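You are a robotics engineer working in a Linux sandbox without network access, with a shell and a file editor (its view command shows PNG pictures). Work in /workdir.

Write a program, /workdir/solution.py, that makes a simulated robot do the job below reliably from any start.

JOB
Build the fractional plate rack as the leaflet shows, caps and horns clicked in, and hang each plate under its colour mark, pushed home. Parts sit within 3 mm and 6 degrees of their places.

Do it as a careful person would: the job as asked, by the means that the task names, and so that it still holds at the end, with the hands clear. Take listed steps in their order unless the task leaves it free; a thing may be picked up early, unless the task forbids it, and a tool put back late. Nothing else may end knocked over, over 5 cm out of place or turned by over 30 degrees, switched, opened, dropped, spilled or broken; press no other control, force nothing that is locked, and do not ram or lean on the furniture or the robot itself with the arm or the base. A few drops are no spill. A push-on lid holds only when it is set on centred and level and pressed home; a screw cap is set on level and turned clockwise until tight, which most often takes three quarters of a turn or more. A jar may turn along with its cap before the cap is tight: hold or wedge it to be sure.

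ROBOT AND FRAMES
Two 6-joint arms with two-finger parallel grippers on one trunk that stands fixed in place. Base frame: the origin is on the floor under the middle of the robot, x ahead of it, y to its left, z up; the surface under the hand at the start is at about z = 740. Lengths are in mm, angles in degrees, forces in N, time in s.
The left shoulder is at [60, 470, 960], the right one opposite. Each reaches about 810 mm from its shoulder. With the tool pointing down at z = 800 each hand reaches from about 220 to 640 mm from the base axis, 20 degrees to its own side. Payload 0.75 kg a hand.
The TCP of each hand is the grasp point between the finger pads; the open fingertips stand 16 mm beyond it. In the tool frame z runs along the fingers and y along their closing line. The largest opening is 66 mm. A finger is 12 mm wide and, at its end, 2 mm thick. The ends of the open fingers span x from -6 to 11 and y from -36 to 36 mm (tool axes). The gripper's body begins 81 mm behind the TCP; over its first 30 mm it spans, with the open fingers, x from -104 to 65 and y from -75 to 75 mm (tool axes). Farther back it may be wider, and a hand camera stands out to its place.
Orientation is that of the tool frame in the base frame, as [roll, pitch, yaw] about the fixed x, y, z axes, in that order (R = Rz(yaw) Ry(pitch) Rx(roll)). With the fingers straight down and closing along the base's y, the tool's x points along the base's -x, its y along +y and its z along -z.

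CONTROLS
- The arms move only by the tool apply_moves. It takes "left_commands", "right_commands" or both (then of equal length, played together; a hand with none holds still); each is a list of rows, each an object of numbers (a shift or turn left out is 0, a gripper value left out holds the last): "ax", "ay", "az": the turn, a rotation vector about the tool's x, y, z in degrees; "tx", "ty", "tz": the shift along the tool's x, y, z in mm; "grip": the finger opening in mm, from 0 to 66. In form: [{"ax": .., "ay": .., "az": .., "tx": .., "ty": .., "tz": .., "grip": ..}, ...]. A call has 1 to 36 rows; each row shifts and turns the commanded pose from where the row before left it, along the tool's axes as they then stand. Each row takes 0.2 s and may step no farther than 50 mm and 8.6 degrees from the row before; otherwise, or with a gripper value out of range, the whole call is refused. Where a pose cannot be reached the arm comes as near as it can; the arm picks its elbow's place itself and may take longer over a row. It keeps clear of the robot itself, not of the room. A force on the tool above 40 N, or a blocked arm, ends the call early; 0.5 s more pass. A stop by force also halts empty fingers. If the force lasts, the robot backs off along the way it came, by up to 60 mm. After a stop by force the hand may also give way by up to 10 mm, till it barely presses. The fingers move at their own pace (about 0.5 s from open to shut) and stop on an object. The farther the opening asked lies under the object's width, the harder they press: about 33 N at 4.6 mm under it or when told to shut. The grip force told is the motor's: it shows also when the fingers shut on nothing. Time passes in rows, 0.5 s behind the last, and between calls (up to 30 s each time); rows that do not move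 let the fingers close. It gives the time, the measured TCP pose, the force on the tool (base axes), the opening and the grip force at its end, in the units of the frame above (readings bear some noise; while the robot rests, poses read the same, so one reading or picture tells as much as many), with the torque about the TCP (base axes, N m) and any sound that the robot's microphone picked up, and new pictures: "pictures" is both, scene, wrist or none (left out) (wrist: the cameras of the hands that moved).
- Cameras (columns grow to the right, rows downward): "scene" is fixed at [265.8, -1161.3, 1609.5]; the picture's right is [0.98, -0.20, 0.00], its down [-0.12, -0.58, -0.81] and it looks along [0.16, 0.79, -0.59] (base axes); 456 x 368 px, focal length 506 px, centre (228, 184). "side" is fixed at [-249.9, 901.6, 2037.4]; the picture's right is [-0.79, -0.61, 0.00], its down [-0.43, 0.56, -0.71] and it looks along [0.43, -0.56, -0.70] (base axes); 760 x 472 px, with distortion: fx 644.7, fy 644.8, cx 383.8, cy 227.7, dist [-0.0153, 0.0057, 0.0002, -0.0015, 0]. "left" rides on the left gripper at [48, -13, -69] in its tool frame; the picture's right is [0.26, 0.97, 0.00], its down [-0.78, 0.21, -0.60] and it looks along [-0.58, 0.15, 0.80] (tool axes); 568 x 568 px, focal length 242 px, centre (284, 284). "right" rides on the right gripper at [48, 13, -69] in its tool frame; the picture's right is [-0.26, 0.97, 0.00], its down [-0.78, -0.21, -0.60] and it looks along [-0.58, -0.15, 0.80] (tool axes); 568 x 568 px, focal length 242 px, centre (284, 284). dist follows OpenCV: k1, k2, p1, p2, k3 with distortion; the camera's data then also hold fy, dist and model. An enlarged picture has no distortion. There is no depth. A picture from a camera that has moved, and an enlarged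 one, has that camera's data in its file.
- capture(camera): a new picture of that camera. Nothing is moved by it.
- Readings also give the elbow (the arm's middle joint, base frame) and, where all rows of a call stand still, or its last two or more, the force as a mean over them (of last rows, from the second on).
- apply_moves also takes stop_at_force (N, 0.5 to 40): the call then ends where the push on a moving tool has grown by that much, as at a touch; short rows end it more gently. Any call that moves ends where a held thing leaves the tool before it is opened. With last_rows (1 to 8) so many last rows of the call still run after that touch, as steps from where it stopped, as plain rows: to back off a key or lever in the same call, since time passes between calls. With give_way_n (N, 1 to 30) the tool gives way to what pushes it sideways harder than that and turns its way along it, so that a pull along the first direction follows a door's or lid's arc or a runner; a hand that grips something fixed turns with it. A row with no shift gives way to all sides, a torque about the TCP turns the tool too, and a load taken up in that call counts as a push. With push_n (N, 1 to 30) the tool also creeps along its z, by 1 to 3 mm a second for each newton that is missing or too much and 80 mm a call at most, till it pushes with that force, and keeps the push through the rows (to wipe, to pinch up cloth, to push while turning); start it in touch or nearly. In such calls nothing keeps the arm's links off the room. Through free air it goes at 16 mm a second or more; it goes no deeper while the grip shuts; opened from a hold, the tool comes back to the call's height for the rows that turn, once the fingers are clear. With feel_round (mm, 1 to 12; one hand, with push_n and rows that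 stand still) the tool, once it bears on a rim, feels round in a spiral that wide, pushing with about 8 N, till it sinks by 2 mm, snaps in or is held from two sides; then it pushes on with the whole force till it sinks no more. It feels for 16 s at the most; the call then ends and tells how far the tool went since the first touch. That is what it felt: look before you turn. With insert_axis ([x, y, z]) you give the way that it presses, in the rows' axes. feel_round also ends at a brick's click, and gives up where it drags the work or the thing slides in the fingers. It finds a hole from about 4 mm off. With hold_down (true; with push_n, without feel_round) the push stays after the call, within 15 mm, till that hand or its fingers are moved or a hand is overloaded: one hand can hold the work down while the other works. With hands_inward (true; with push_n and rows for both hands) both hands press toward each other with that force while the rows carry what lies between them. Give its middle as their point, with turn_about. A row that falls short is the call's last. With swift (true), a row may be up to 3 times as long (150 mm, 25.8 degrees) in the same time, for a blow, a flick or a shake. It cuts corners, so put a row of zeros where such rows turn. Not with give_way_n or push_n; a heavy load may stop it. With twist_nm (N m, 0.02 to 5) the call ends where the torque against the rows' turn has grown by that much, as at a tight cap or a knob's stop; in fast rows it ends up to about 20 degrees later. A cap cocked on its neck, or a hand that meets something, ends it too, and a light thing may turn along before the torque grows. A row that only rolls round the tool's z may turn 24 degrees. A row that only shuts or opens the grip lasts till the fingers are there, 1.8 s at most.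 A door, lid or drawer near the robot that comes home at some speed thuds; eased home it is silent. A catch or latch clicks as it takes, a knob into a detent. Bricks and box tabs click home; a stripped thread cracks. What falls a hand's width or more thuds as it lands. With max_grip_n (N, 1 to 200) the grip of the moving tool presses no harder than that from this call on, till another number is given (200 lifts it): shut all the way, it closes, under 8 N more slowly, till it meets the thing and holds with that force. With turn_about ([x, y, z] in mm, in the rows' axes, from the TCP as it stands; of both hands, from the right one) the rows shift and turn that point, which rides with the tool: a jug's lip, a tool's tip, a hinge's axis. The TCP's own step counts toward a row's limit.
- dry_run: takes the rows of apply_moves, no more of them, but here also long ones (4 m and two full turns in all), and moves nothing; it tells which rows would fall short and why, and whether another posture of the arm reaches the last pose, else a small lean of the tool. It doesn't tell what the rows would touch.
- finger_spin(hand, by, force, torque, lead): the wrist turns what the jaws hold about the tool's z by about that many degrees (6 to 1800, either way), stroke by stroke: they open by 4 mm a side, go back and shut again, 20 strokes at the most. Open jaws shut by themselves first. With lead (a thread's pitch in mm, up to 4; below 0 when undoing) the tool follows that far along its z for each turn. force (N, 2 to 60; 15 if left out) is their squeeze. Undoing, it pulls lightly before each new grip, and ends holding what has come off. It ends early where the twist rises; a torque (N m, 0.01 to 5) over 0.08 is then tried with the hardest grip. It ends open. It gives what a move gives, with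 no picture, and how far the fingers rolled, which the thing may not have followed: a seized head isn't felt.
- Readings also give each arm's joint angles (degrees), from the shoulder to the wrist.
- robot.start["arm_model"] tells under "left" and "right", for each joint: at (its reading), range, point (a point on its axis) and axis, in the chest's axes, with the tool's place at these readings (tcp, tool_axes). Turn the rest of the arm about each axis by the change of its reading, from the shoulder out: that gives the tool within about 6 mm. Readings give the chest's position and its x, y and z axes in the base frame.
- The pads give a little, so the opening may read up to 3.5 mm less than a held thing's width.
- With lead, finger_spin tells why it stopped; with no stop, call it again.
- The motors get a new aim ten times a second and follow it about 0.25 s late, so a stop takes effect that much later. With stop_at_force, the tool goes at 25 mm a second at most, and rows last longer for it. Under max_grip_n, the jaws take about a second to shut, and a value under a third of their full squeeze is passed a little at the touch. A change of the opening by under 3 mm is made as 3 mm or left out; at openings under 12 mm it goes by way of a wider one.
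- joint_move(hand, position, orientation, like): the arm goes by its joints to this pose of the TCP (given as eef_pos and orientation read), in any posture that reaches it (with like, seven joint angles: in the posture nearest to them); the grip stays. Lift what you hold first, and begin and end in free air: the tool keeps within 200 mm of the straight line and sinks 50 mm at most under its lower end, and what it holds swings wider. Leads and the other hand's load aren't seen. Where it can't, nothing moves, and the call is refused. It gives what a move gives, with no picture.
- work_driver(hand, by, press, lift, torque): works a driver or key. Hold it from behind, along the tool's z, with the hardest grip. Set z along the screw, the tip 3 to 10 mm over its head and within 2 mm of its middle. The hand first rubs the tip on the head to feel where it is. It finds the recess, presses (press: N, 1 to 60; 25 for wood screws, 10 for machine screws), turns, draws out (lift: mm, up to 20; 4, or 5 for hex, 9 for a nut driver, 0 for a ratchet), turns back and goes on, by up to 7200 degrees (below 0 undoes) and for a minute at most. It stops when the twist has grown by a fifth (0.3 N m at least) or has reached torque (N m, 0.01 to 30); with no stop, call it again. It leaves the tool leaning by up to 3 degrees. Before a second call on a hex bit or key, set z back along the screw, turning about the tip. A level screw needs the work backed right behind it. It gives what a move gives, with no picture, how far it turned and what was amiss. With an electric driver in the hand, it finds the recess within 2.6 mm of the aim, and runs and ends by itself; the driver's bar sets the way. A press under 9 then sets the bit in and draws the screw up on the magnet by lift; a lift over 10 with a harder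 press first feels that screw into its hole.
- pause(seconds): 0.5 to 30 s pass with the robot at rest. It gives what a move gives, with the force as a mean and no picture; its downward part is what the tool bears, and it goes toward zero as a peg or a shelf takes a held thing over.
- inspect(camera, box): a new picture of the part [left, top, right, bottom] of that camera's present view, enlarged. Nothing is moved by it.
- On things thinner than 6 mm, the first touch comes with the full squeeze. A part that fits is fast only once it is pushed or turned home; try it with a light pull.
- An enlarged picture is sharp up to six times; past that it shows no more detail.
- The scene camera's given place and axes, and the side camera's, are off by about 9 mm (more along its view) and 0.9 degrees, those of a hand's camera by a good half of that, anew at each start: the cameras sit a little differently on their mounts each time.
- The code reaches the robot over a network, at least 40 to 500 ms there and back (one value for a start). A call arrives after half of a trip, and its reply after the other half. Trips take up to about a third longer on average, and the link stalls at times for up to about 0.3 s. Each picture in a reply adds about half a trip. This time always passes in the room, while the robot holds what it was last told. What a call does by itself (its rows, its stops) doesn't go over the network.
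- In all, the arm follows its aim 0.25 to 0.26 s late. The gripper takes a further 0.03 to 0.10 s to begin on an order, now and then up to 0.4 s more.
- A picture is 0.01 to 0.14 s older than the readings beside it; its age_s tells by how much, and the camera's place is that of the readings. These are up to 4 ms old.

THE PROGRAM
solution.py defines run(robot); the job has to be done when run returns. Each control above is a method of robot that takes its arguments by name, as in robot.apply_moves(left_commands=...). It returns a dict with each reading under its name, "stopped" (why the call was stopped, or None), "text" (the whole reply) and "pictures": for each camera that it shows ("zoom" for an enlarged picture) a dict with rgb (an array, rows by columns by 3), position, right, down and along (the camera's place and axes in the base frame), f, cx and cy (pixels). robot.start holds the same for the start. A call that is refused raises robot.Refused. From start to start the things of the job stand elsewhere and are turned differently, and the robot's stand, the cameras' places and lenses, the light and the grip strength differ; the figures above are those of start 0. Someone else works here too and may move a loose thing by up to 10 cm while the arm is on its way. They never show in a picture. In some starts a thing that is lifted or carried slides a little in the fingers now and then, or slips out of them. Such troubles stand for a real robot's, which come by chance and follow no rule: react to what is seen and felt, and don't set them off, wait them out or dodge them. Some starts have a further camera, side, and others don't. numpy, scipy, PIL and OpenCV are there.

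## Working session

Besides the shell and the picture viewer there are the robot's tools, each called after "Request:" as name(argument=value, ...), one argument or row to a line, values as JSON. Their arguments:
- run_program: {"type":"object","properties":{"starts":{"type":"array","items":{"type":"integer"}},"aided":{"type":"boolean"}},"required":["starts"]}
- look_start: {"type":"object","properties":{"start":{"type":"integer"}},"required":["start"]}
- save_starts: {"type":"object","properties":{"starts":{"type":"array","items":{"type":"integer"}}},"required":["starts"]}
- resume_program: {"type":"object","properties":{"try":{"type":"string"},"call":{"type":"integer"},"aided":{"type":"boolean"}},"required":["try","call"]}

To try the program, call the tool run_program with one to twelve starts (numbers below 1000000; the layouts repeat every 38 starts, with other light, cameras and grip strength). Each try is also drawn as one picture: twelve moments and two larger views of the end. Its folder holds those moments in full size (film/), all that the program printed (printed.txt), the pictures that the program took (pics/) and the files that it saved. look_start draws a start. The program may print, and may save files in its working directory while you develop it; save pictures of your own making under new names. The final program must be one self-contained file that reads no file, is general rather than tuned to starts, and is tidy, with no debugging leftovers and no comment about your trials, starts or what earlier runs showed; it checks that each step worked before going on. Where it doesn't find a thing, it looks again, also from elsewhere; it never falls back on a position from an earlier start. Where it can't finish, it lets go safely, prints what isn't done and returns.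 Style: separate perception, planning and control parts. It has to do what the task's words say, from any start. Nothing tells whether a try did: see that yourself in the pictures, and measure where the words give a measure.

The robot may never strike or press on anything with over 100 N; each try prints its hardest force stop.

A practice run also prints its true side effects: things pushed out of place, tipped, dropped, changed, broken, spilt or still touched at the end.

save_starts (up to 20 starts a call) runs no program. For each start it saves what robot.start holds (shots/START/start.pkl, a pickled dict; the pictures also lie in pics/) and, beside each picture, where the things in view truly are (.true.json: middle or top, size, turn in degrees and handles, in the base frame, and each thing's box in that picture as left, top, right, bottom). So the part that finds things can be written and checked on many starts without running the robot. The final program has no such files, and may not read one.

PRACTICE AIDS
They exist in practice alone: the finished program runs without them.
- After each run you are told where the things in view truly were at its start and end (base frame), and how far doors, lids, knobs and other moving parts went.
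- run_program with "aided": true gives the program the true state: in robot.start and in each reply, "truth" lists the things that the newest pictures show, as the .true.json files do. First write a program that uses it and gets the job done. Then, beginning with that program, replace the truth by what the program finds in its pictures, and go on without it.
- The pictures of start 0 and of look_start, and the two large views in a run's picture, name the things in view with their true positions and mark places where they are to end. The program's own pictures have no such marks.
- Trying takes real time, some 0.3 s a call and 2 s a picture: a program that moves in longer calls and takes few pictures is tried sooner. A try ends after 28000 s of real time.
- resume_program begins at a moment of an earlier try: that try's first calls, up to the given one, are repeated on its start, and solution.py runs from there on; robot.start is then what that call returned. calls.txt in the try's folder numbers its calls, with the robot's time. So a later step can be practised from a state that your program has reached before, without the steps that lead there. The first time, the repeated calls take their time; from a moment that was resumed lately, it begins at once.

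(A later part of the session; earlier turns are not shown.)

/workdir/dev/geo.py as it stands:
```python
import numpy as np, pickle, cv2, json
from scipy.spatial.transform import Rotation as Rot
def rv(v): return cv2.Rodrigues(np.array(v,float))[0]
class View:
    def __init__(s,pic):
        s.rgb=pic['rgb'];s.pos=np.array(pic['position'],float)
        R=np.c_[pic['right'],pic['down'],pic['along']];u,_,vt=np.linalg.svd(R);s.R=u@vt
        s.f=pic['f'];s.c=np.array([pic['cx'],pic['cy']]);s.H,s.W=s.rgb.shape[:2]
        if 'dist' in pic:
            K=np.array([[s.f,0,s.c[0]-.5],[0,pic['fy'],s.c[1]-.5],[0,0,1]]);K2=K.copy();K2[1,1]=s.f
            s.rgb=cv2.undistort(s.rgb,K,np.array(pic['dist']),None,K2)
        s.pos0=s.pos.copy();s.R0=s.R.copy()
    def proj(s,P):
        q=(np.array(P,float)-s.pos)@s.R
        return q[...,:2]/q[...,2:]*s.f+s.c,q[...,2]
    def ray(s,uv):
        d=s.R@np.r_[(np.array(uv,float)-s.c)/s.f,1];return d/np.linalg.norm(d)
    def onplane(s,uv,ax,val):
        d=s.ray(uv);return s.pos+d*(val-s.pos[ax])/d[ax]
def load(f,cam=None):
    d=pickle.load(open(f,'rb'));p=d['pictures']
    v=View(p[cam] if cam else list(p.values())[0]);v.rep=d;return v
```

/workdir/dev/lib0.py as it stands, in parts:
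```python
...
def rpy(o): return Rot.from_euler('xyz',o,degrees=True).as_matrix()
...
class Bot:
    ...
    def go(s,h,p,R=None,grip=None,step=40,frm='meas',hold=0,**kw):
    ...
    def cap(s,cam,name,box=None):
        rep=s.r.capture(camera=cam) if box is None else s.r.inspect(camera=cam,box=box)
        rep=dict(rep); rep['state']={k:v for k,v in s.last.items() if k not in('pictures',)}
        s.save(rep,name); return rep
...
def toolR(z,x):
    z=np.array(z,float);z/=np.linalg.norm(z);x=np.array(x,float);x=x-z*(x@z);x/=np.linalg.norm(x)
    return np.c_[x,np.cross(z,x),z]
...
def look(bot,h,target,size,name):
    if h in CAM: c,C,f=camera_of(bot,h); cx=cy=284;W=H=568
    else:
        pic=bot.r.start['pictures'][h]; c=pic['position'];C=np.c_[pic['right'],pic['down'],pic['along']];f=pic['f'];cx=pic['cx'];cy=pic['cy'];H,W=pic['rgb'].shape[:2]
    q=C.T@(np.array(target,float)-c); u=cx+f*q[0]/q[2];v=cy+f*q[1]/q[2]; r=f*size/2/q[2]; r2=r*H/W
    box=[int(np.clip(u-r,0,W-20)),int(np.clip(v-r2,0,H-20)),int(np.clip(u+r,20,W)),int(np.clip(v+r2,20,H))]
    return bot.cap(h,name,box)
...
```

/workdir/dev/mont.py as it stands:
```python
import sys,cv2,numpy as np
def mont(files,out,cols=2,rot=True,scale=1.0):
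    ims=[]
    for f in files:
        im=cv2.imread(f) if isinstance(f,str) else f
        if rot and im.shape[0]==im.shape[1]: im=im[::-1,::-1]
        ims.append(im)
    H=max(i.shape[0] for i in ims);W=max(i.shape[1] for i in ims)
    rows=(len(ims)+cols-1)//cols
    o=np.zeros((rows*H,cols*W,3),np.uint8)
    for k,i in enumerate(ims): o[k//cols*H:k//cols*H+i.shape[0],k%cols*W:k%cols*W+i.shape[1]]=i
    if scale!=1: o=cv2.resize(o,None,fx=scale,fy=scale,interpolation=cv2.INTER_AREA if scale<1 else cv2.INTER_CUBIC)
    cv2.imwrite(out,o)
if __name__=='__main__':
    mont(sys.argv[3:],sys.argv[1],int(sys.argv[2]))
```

View /workdir/tmp/b.png

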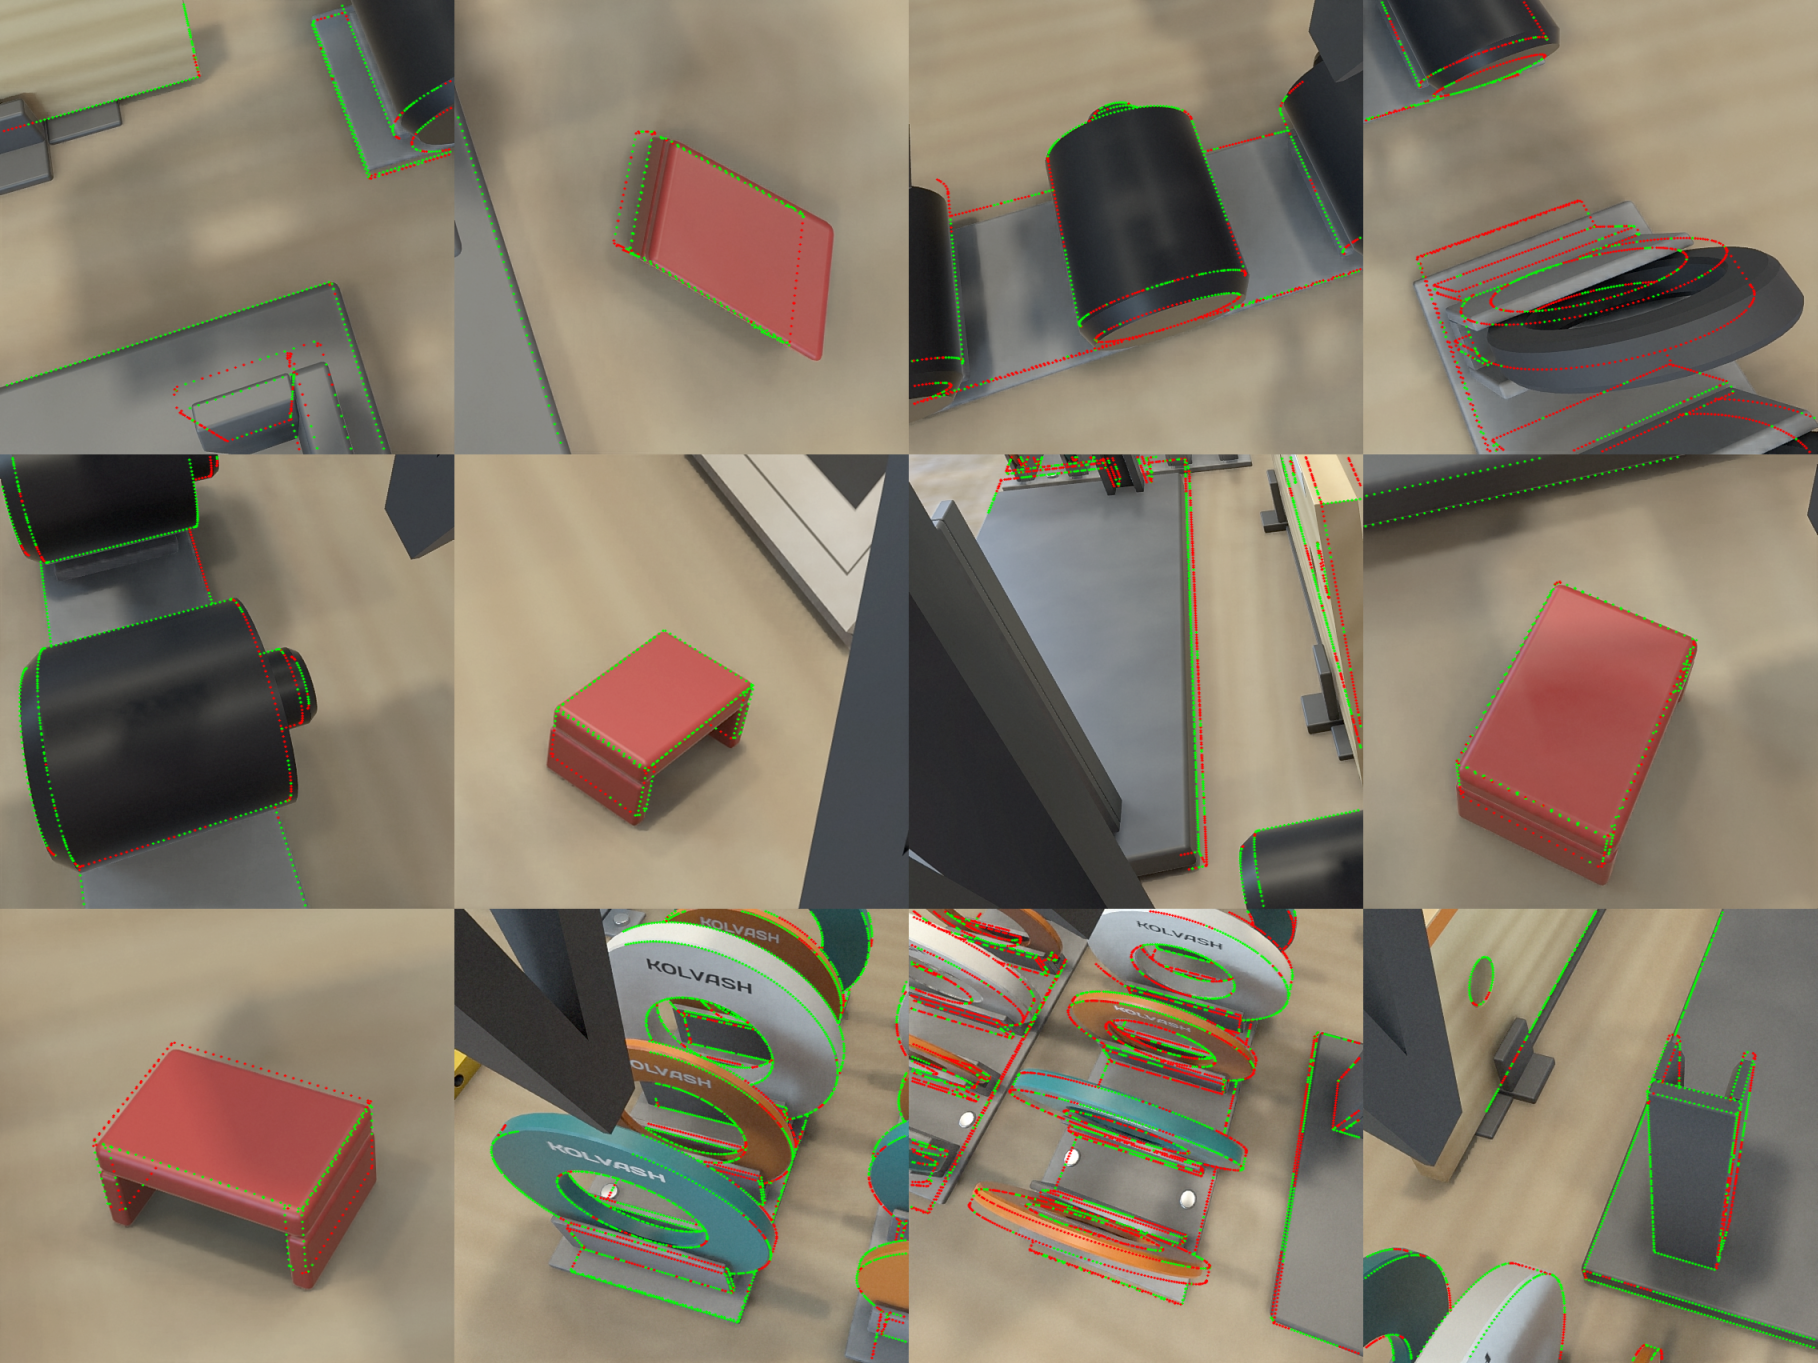

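```bash
cd /workdir; cat dev/lib0.py > solution.py; cat >> solution.py <<'E'
def run(robot):
    b=Bot(robot)
    R=toolR([-0.35,0,-1],[-1,0,0])
    b.go('right',[260,-250,850],R,frm='cmd')
    for g in (66,44,22,0):
        b.go('right',[260,-250,850],R,frm='cmd',grip=g,hold=4); b.cap('right',f'w{g}'); 
        b.cap('right',f'z{g}',[160,170,410,420])
    b.go('right',[300,-60,980],toolR([0,1,0],[0,0,1]),frm='cmd',grip=66)
    b.go('left',[300,-30,1200],toolR([0,-.3,-1],[0,1,0]),frm='cmd',grip=66)
    b.cap('left','l1'); look(b,'left',[300,-120,980],260,'l2')
    look(b,'scene',[300,-140,980],360,'s1');look(b,'side',[300,-140,980],360,'s2')
    b.go('right',[300,-60,980],toolR([0,1,0],[1,0,0]),frm='cmd',grip=66)
    b.cap('left','l3'); look(b,'left',[300,-120,980],260,'l4')
    look(b,'scene',[300,-140,980],360,'s3');look(b,'side',[300,-140,980],360,'s4')
E
```

```text
(no output)
```

Request:
run_program(
  starts=[0],
)

```text
start 0: the program ran to its end; ended at 33 s after 24 calls; force stops 0; side effects: none; picture: runs/006_start0/film.png
truly, at the start (base frame, mm): plywood back panel middle [595.0, -120.0, 796.0], turned -90.0 degrees; rubber bumper middle [415.0, -512.0, 779.0], turned -90.0 degrees; orange eighth-kilo plate middle [415.0, 143.0, 788.0], turned -90.0 degrees; orange eighth-kilo plate middle [487.0, 143.0, 788.0], turned -90.0 degrees; orange eighth-kilo plate middle [451.0, 263.0, 788.0], turned -90.0 degrees; orange eighth-kilo plate middle [523.0, 263.0, 788.0], turned -90.0 degrees; rubber bumper middle [451.0, -512.0, 779.0], turned -90.0 degrees; teal quarter-kilo plate middle [451.0, 142.0, 792.0], turned -90.0 degrees; teal quarter-kilo plate middle [559.0, 142.0, 792.0], turned -90.0 degrees; teal quarter-kilo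 plate middle [415.0, 262.0, 792.0], turned -90.0 degrees; teal quarter-kilo plate middle [559.0, 262.0, 792.0], turned -90.0 degrees; rubber bumper middle [487.0, -512.0, 779.0], turned -90.0 degrees; white half-kilo plate middle [523.0, 142.0, 796.0], turned -90.0 degrees; white half-kilo plate middle [487.0, 262.0, 796.0], turned -90.0 degrees; channel cap middle [454.0, -352.0, 747.0], turned -42.0 degrees; channel cap middle [667.0, -331.0, 747.0], turned -62.0 degrees
truly, at the end (base frame, mm): plywood back panel middle [595.0, -120.0, 796.0], turned -90.0 degrees; rubber bumper middle [415.0, -512.0, 779.0], turned -90.0 degrees; orange eighth-kilo plate middle [415.0, 143.0, 788.0], turned -90.0 degrees; orange eighth-kilo plate middle [487.0, 143.0, 788.0], turned -90.0 degrees; orange eighth-kilo plate middle [451.0, 263.0, 788.0], turned -90.0 degrees; orange eighth-kilo plate middle [523.0, 263.0, 788.0], turned -90.0 degrees; rubber bumper middle [451.0, -512.0, 779.0], turned -90.0 degrees; teal quarter-kilo plate middle [451.0, 142.0, 792.0], turned -90.0 degrees; teal quarter-kilo plate middle [559.0, 142.0, 792.0], turned -90.0 degrees; teal quarter-kilo plate middle [415.0, 262.0, 792.0], turned -90.0 degrees; teal quarter-kilo plate middle [559.0, 262.0, 792.0], turned -90.0 degrees; rubber bumper middle [487.0, -512.0, 779.0], turned -90.0 degrees; white half-kilo plate middle [523.0, 142.0, 796.0], turned -90.0 degrees; white half-kilo plate middle [487.0, 262.0, 796.0], turned -90.0 degrees; channel cap middle [454.0, -352.0, 747.0], turned -42.0 degrees; channel cap middle [667.0, -331.0, 747.0], turned -62.0 degrees
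go right [ 260. -250.  850.] err [2.1 6.2 5.3] [ 0.8 -0.9  0.2] F [-0.1, 1.7, 3.3] None t 1.8 w 66.0
go right [ 260. -250.  850.] err [1.  5.4 4. ] [ 0.7 -0.8  0.3] F [-0.1, 1.4, 2.2] None t 3.8 w 66.0
go right [ 260. -250.  850.] err [0.6 5.3 3.6] [ 0.8 -0.6  0. ] F [-0.9, -0.5, 2.8] None t 7.6 w 43.9
go right [ 260. -250.  850.] err [0.2 4.9 3. ] [ 0.7 -0.5  0.3] F [-1.2, -0.6, 2.1] None t 11.2 w 22.1
go right [ 260. -250.  850.] err [0.3 4.8 2.7] [ 0.7 -0.5  0.2] F [0.8, 1.1, 1.2] None t 15.0 w 0.0
go right [300. -60. 980.] err [1.8 0.4 5.4] [ 0.1 -0.5  0.4] F [1.4, 1.0, 2.1] None t 20.3 w 65.7
go left [ 300.  -30. 1200.] err [ 20.2  61.6 -52.6] [ 4.2  3.  24.8] F [-2.5, 4.1, -0.9] None t 23.2 w 66.0
go right [300. -60. 980.] err [2.  0.5 4.2] [ 0.3 -1.  -0.1] F [-0.4, -1.0, 0.9] None t 29.6 w 65.7
```

```bash
cd /workdir; cat > /tmp/t.py <<'E'
import sys;sys.path.insert(0,'dev')
from geo import *
from mont import mont
g=lambda n,p=.6:(255*(load(f'runs/006_start0/{n}.pkl').rgb[:,:,::-1]/255.)**p).astype(np.uint8)
mont([g(n) for n in 'w66 w22 w0 z66 z22 z0'.split()],'tmp/a.png',3)
mont([g(n)[:,:570] for n in 'l2 l4 s1 s2 s3 s4'.split()],'tmp/b.png',3,scale=.9)
E
python3 /tmp/t.py
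```

```text
(no output)
```

View /workdir/tmp/a.png

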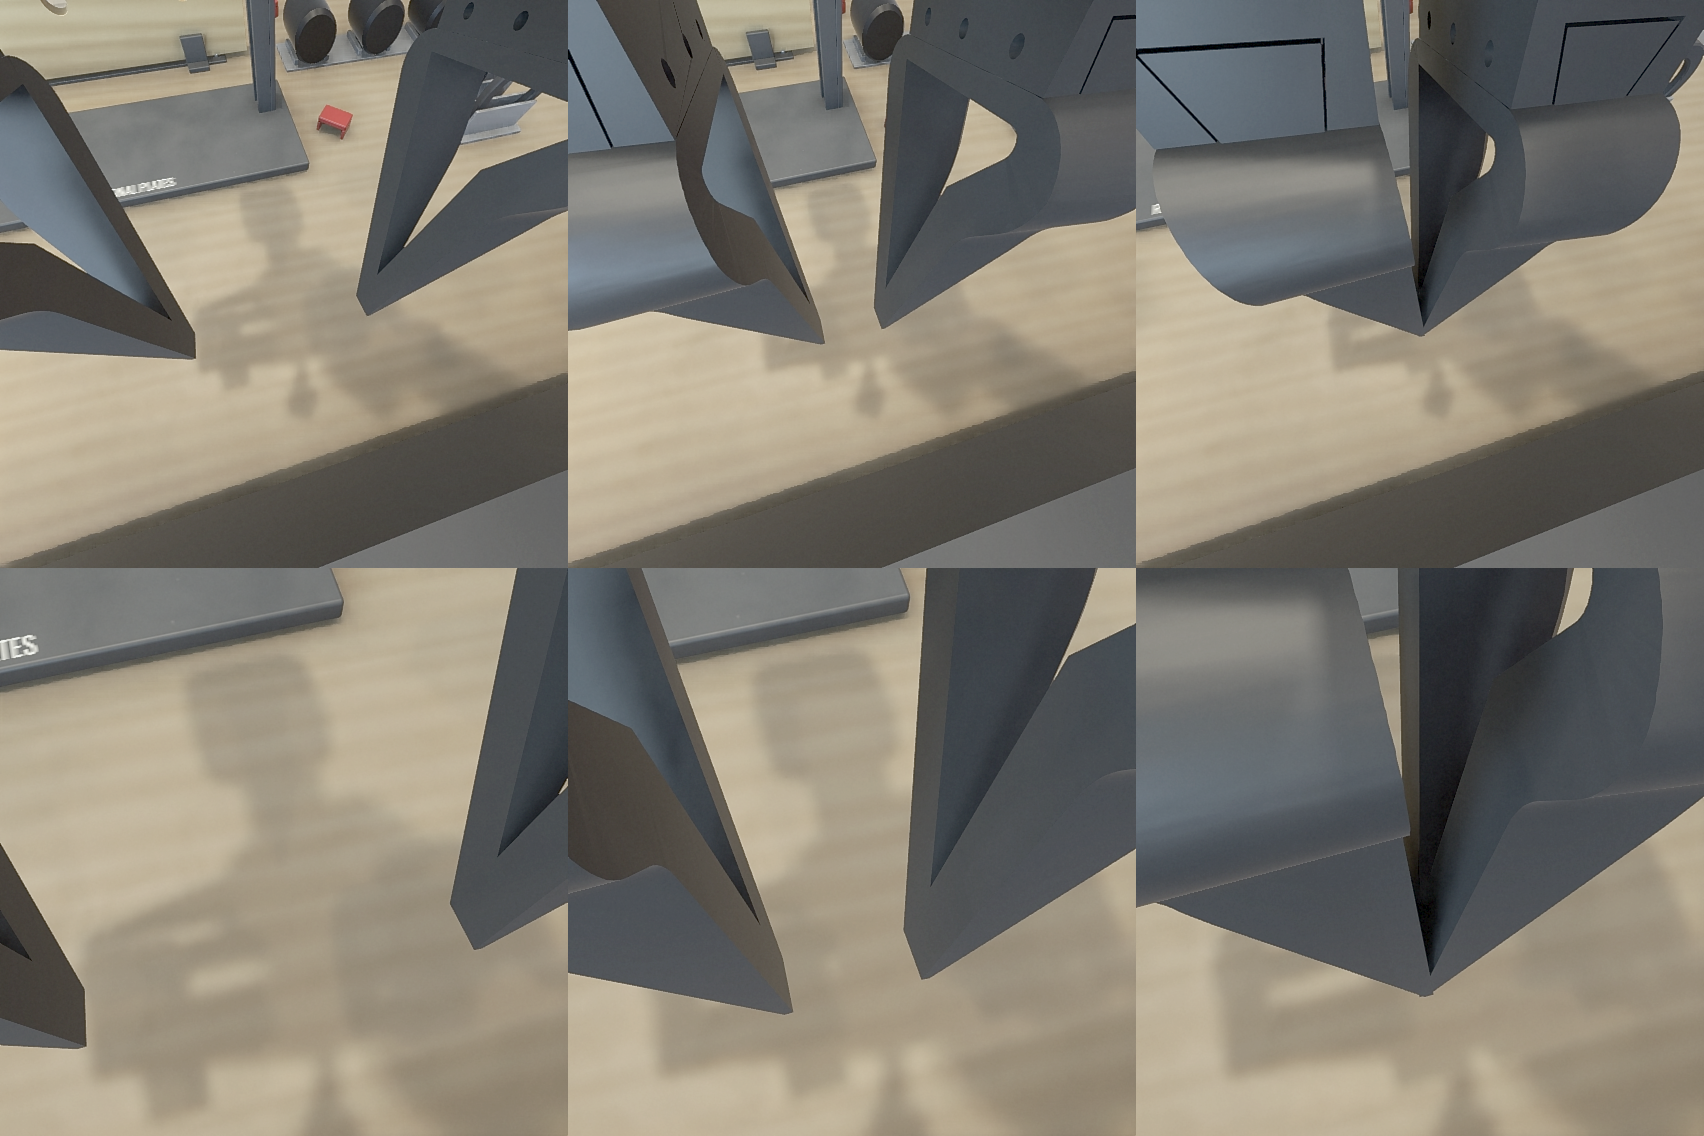

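View /workdir/tmp/b.png

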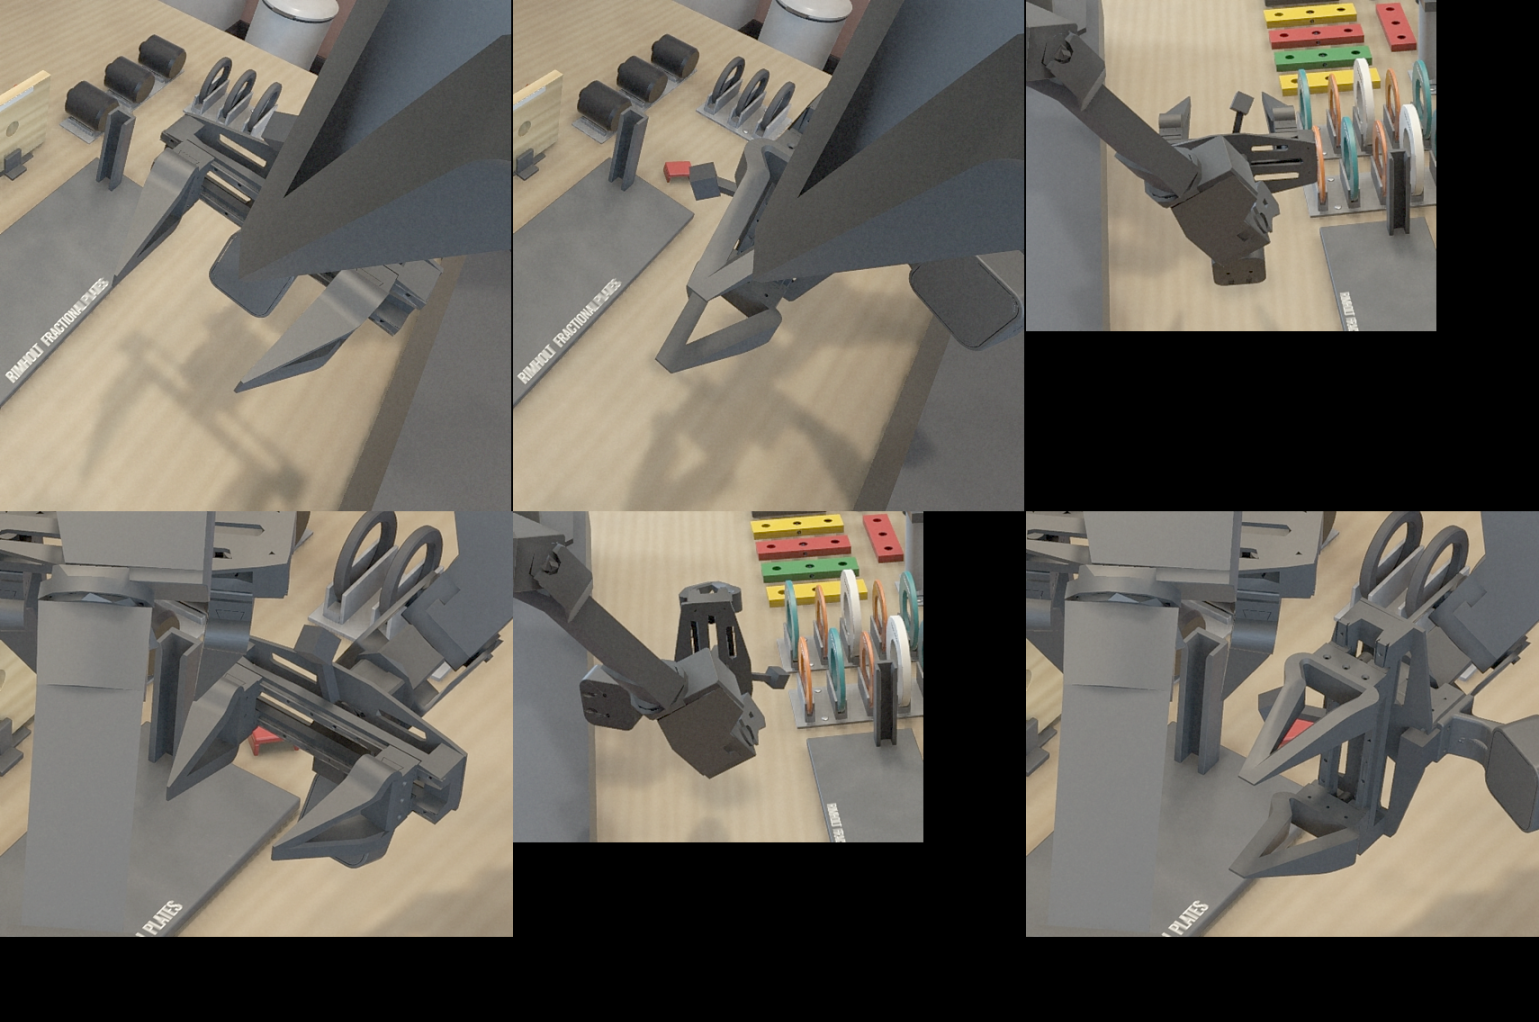

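```bash
cd /workdir; cat > dev/fing.py <<'E'
import sys;sys.path.insert(0,'dev')
from cal import *
from lib0 import rpy
np.set_printoptions(precision=2,suppress=True,linewidth=200)
def toolview(f,h='right',cam=None):
    v=load(f,cam);s=v.rep.get('state',v.rep)
    d=pickle.load(open('shots/0/start.pkl','rb'));R=rpy(d[h+'_orientation']);pc=d['pictures'][h]
    v.R=R.T@np.c_[pc['right'],pc['down'],pc['along']];v.pos=np.array([48,13 if h=='right' else -13,-69.]);v.w=s[h+'_grip_width'];v.R0=v.R.copy();v.pos0=v.pos.copy();return v
def tri(obs,side):
    A=np.zeros((3,3));b=np.zeros(3)
    for v,uv in obs:
        d=v.ray(568-np.array(uv,float));M=np.eye(3)-np.outer(d,d);A+=M;b+=M@(v.pos-[0,side*v.w/2,0])
    return np.linalg.solve(A,b)
if __name__=='__main__':
  V={g:toolview(f'runs/006_start0/w{g}.pkl') for g in(66,44,22,0)}
  print(V[66].R)
  for n,s,a,b in[('tipfar',-1,(357,294),(307,305)),('tipnear',-1,(367,316),(314,328)),('apex',-1,(378,274),(319,287)),('holetop',-1,(432,53),(337,61)),('padtop',-1,(404,62),(320,60)),('knee',-1,(481,170),(381,190)),('screw',-1,(522,20),(395,28)),
     ('tipfar',1,(195,333),(252,320)),('tipnear',1,(195,358),(256,344)),('apex',1,(171,320),(240,303)),('holetop',1,(24,85),(155,77)),('knee',1,(35,243),(185,216)),('bend',1,(45,311),(197,279))]:
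    print(n,s,tri([(V[66],a),(V[22],b)],s),V[66].onplane(568-np.array(a,float),1,s*33))
  for n,s,a,b in[('bulge',-1,(1060-568,150),(1525-1136,170)),('bulgetop',-1,(1043-568,100),(1508-1136,108)),('endlow',-1,(1047-568,228),(1560-1136,240)),('endlow',1,(651-568,312),(1302-1136,296)),('bend',-1,(965-568,237),(1467-1136,252))]:
    print(n,s,tri([(V[22],a),(V[0],b)],s))
E
python3 dev/fing.py
```

```text
[[-0.26 -0.78 -0.58]
 [ 0.97 -0.21 -0.15]
 [-0.   -0.6   0.8 ]]
tipfar -1 [ 0.45  1.89 14.8 ] [ -1.49 -33.    18.45]
tipnear -1 [10.88  2.45 15.04] [  8.98 -33.    19.87]
apex -1 [ 4.63  0.42 -2.84] [  4.23 -33.    -2.24]
holetop -1 [-12.6   -3.1  -56.74] [ -8.8 -33.  -57.6]
padtop -1 [-20.89  -2.63 -54.6 ] [-17.12 -33.   -54.71]
knee -1 [ 12.99  -3.73 -43.68] [ 15.41 -33.   -45.83]
screw -1 [  3.97  -3.93 -63.2 ] [  7.42 -33.   -63.73]
tipfar 1 [ 0.67  2.57 15.91] [ 6.03 33.    6.22]
tipnear 1 [10.8   2.93 15.71] [15.39 33.    4.84]
apex 1 [ 3.51  5.12 -1.43] [ 12.75  33.   -15.05]
holetop 1 [-15.5   10.56 -55.7 ] [  6.43  33.   -60.36]
knee 1 [ 12.66   9.26 -43.85] [ 23.92  33.   -51.68]
bend 1 [ 21.43   9.39 -38.21] [ 29.98  33.   -47.99]
bulge -1 [ 29.74  -1.58 -57.79]
bulgetop -1 [ 25.21  -1.23 -60.87]
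endlow -1 [ 24.6  -17.65 -40.62]
endlow 1 [ 24.51  24.63 -39.71]
bend -1 [ 25.14  -0.24 -42.98]
```

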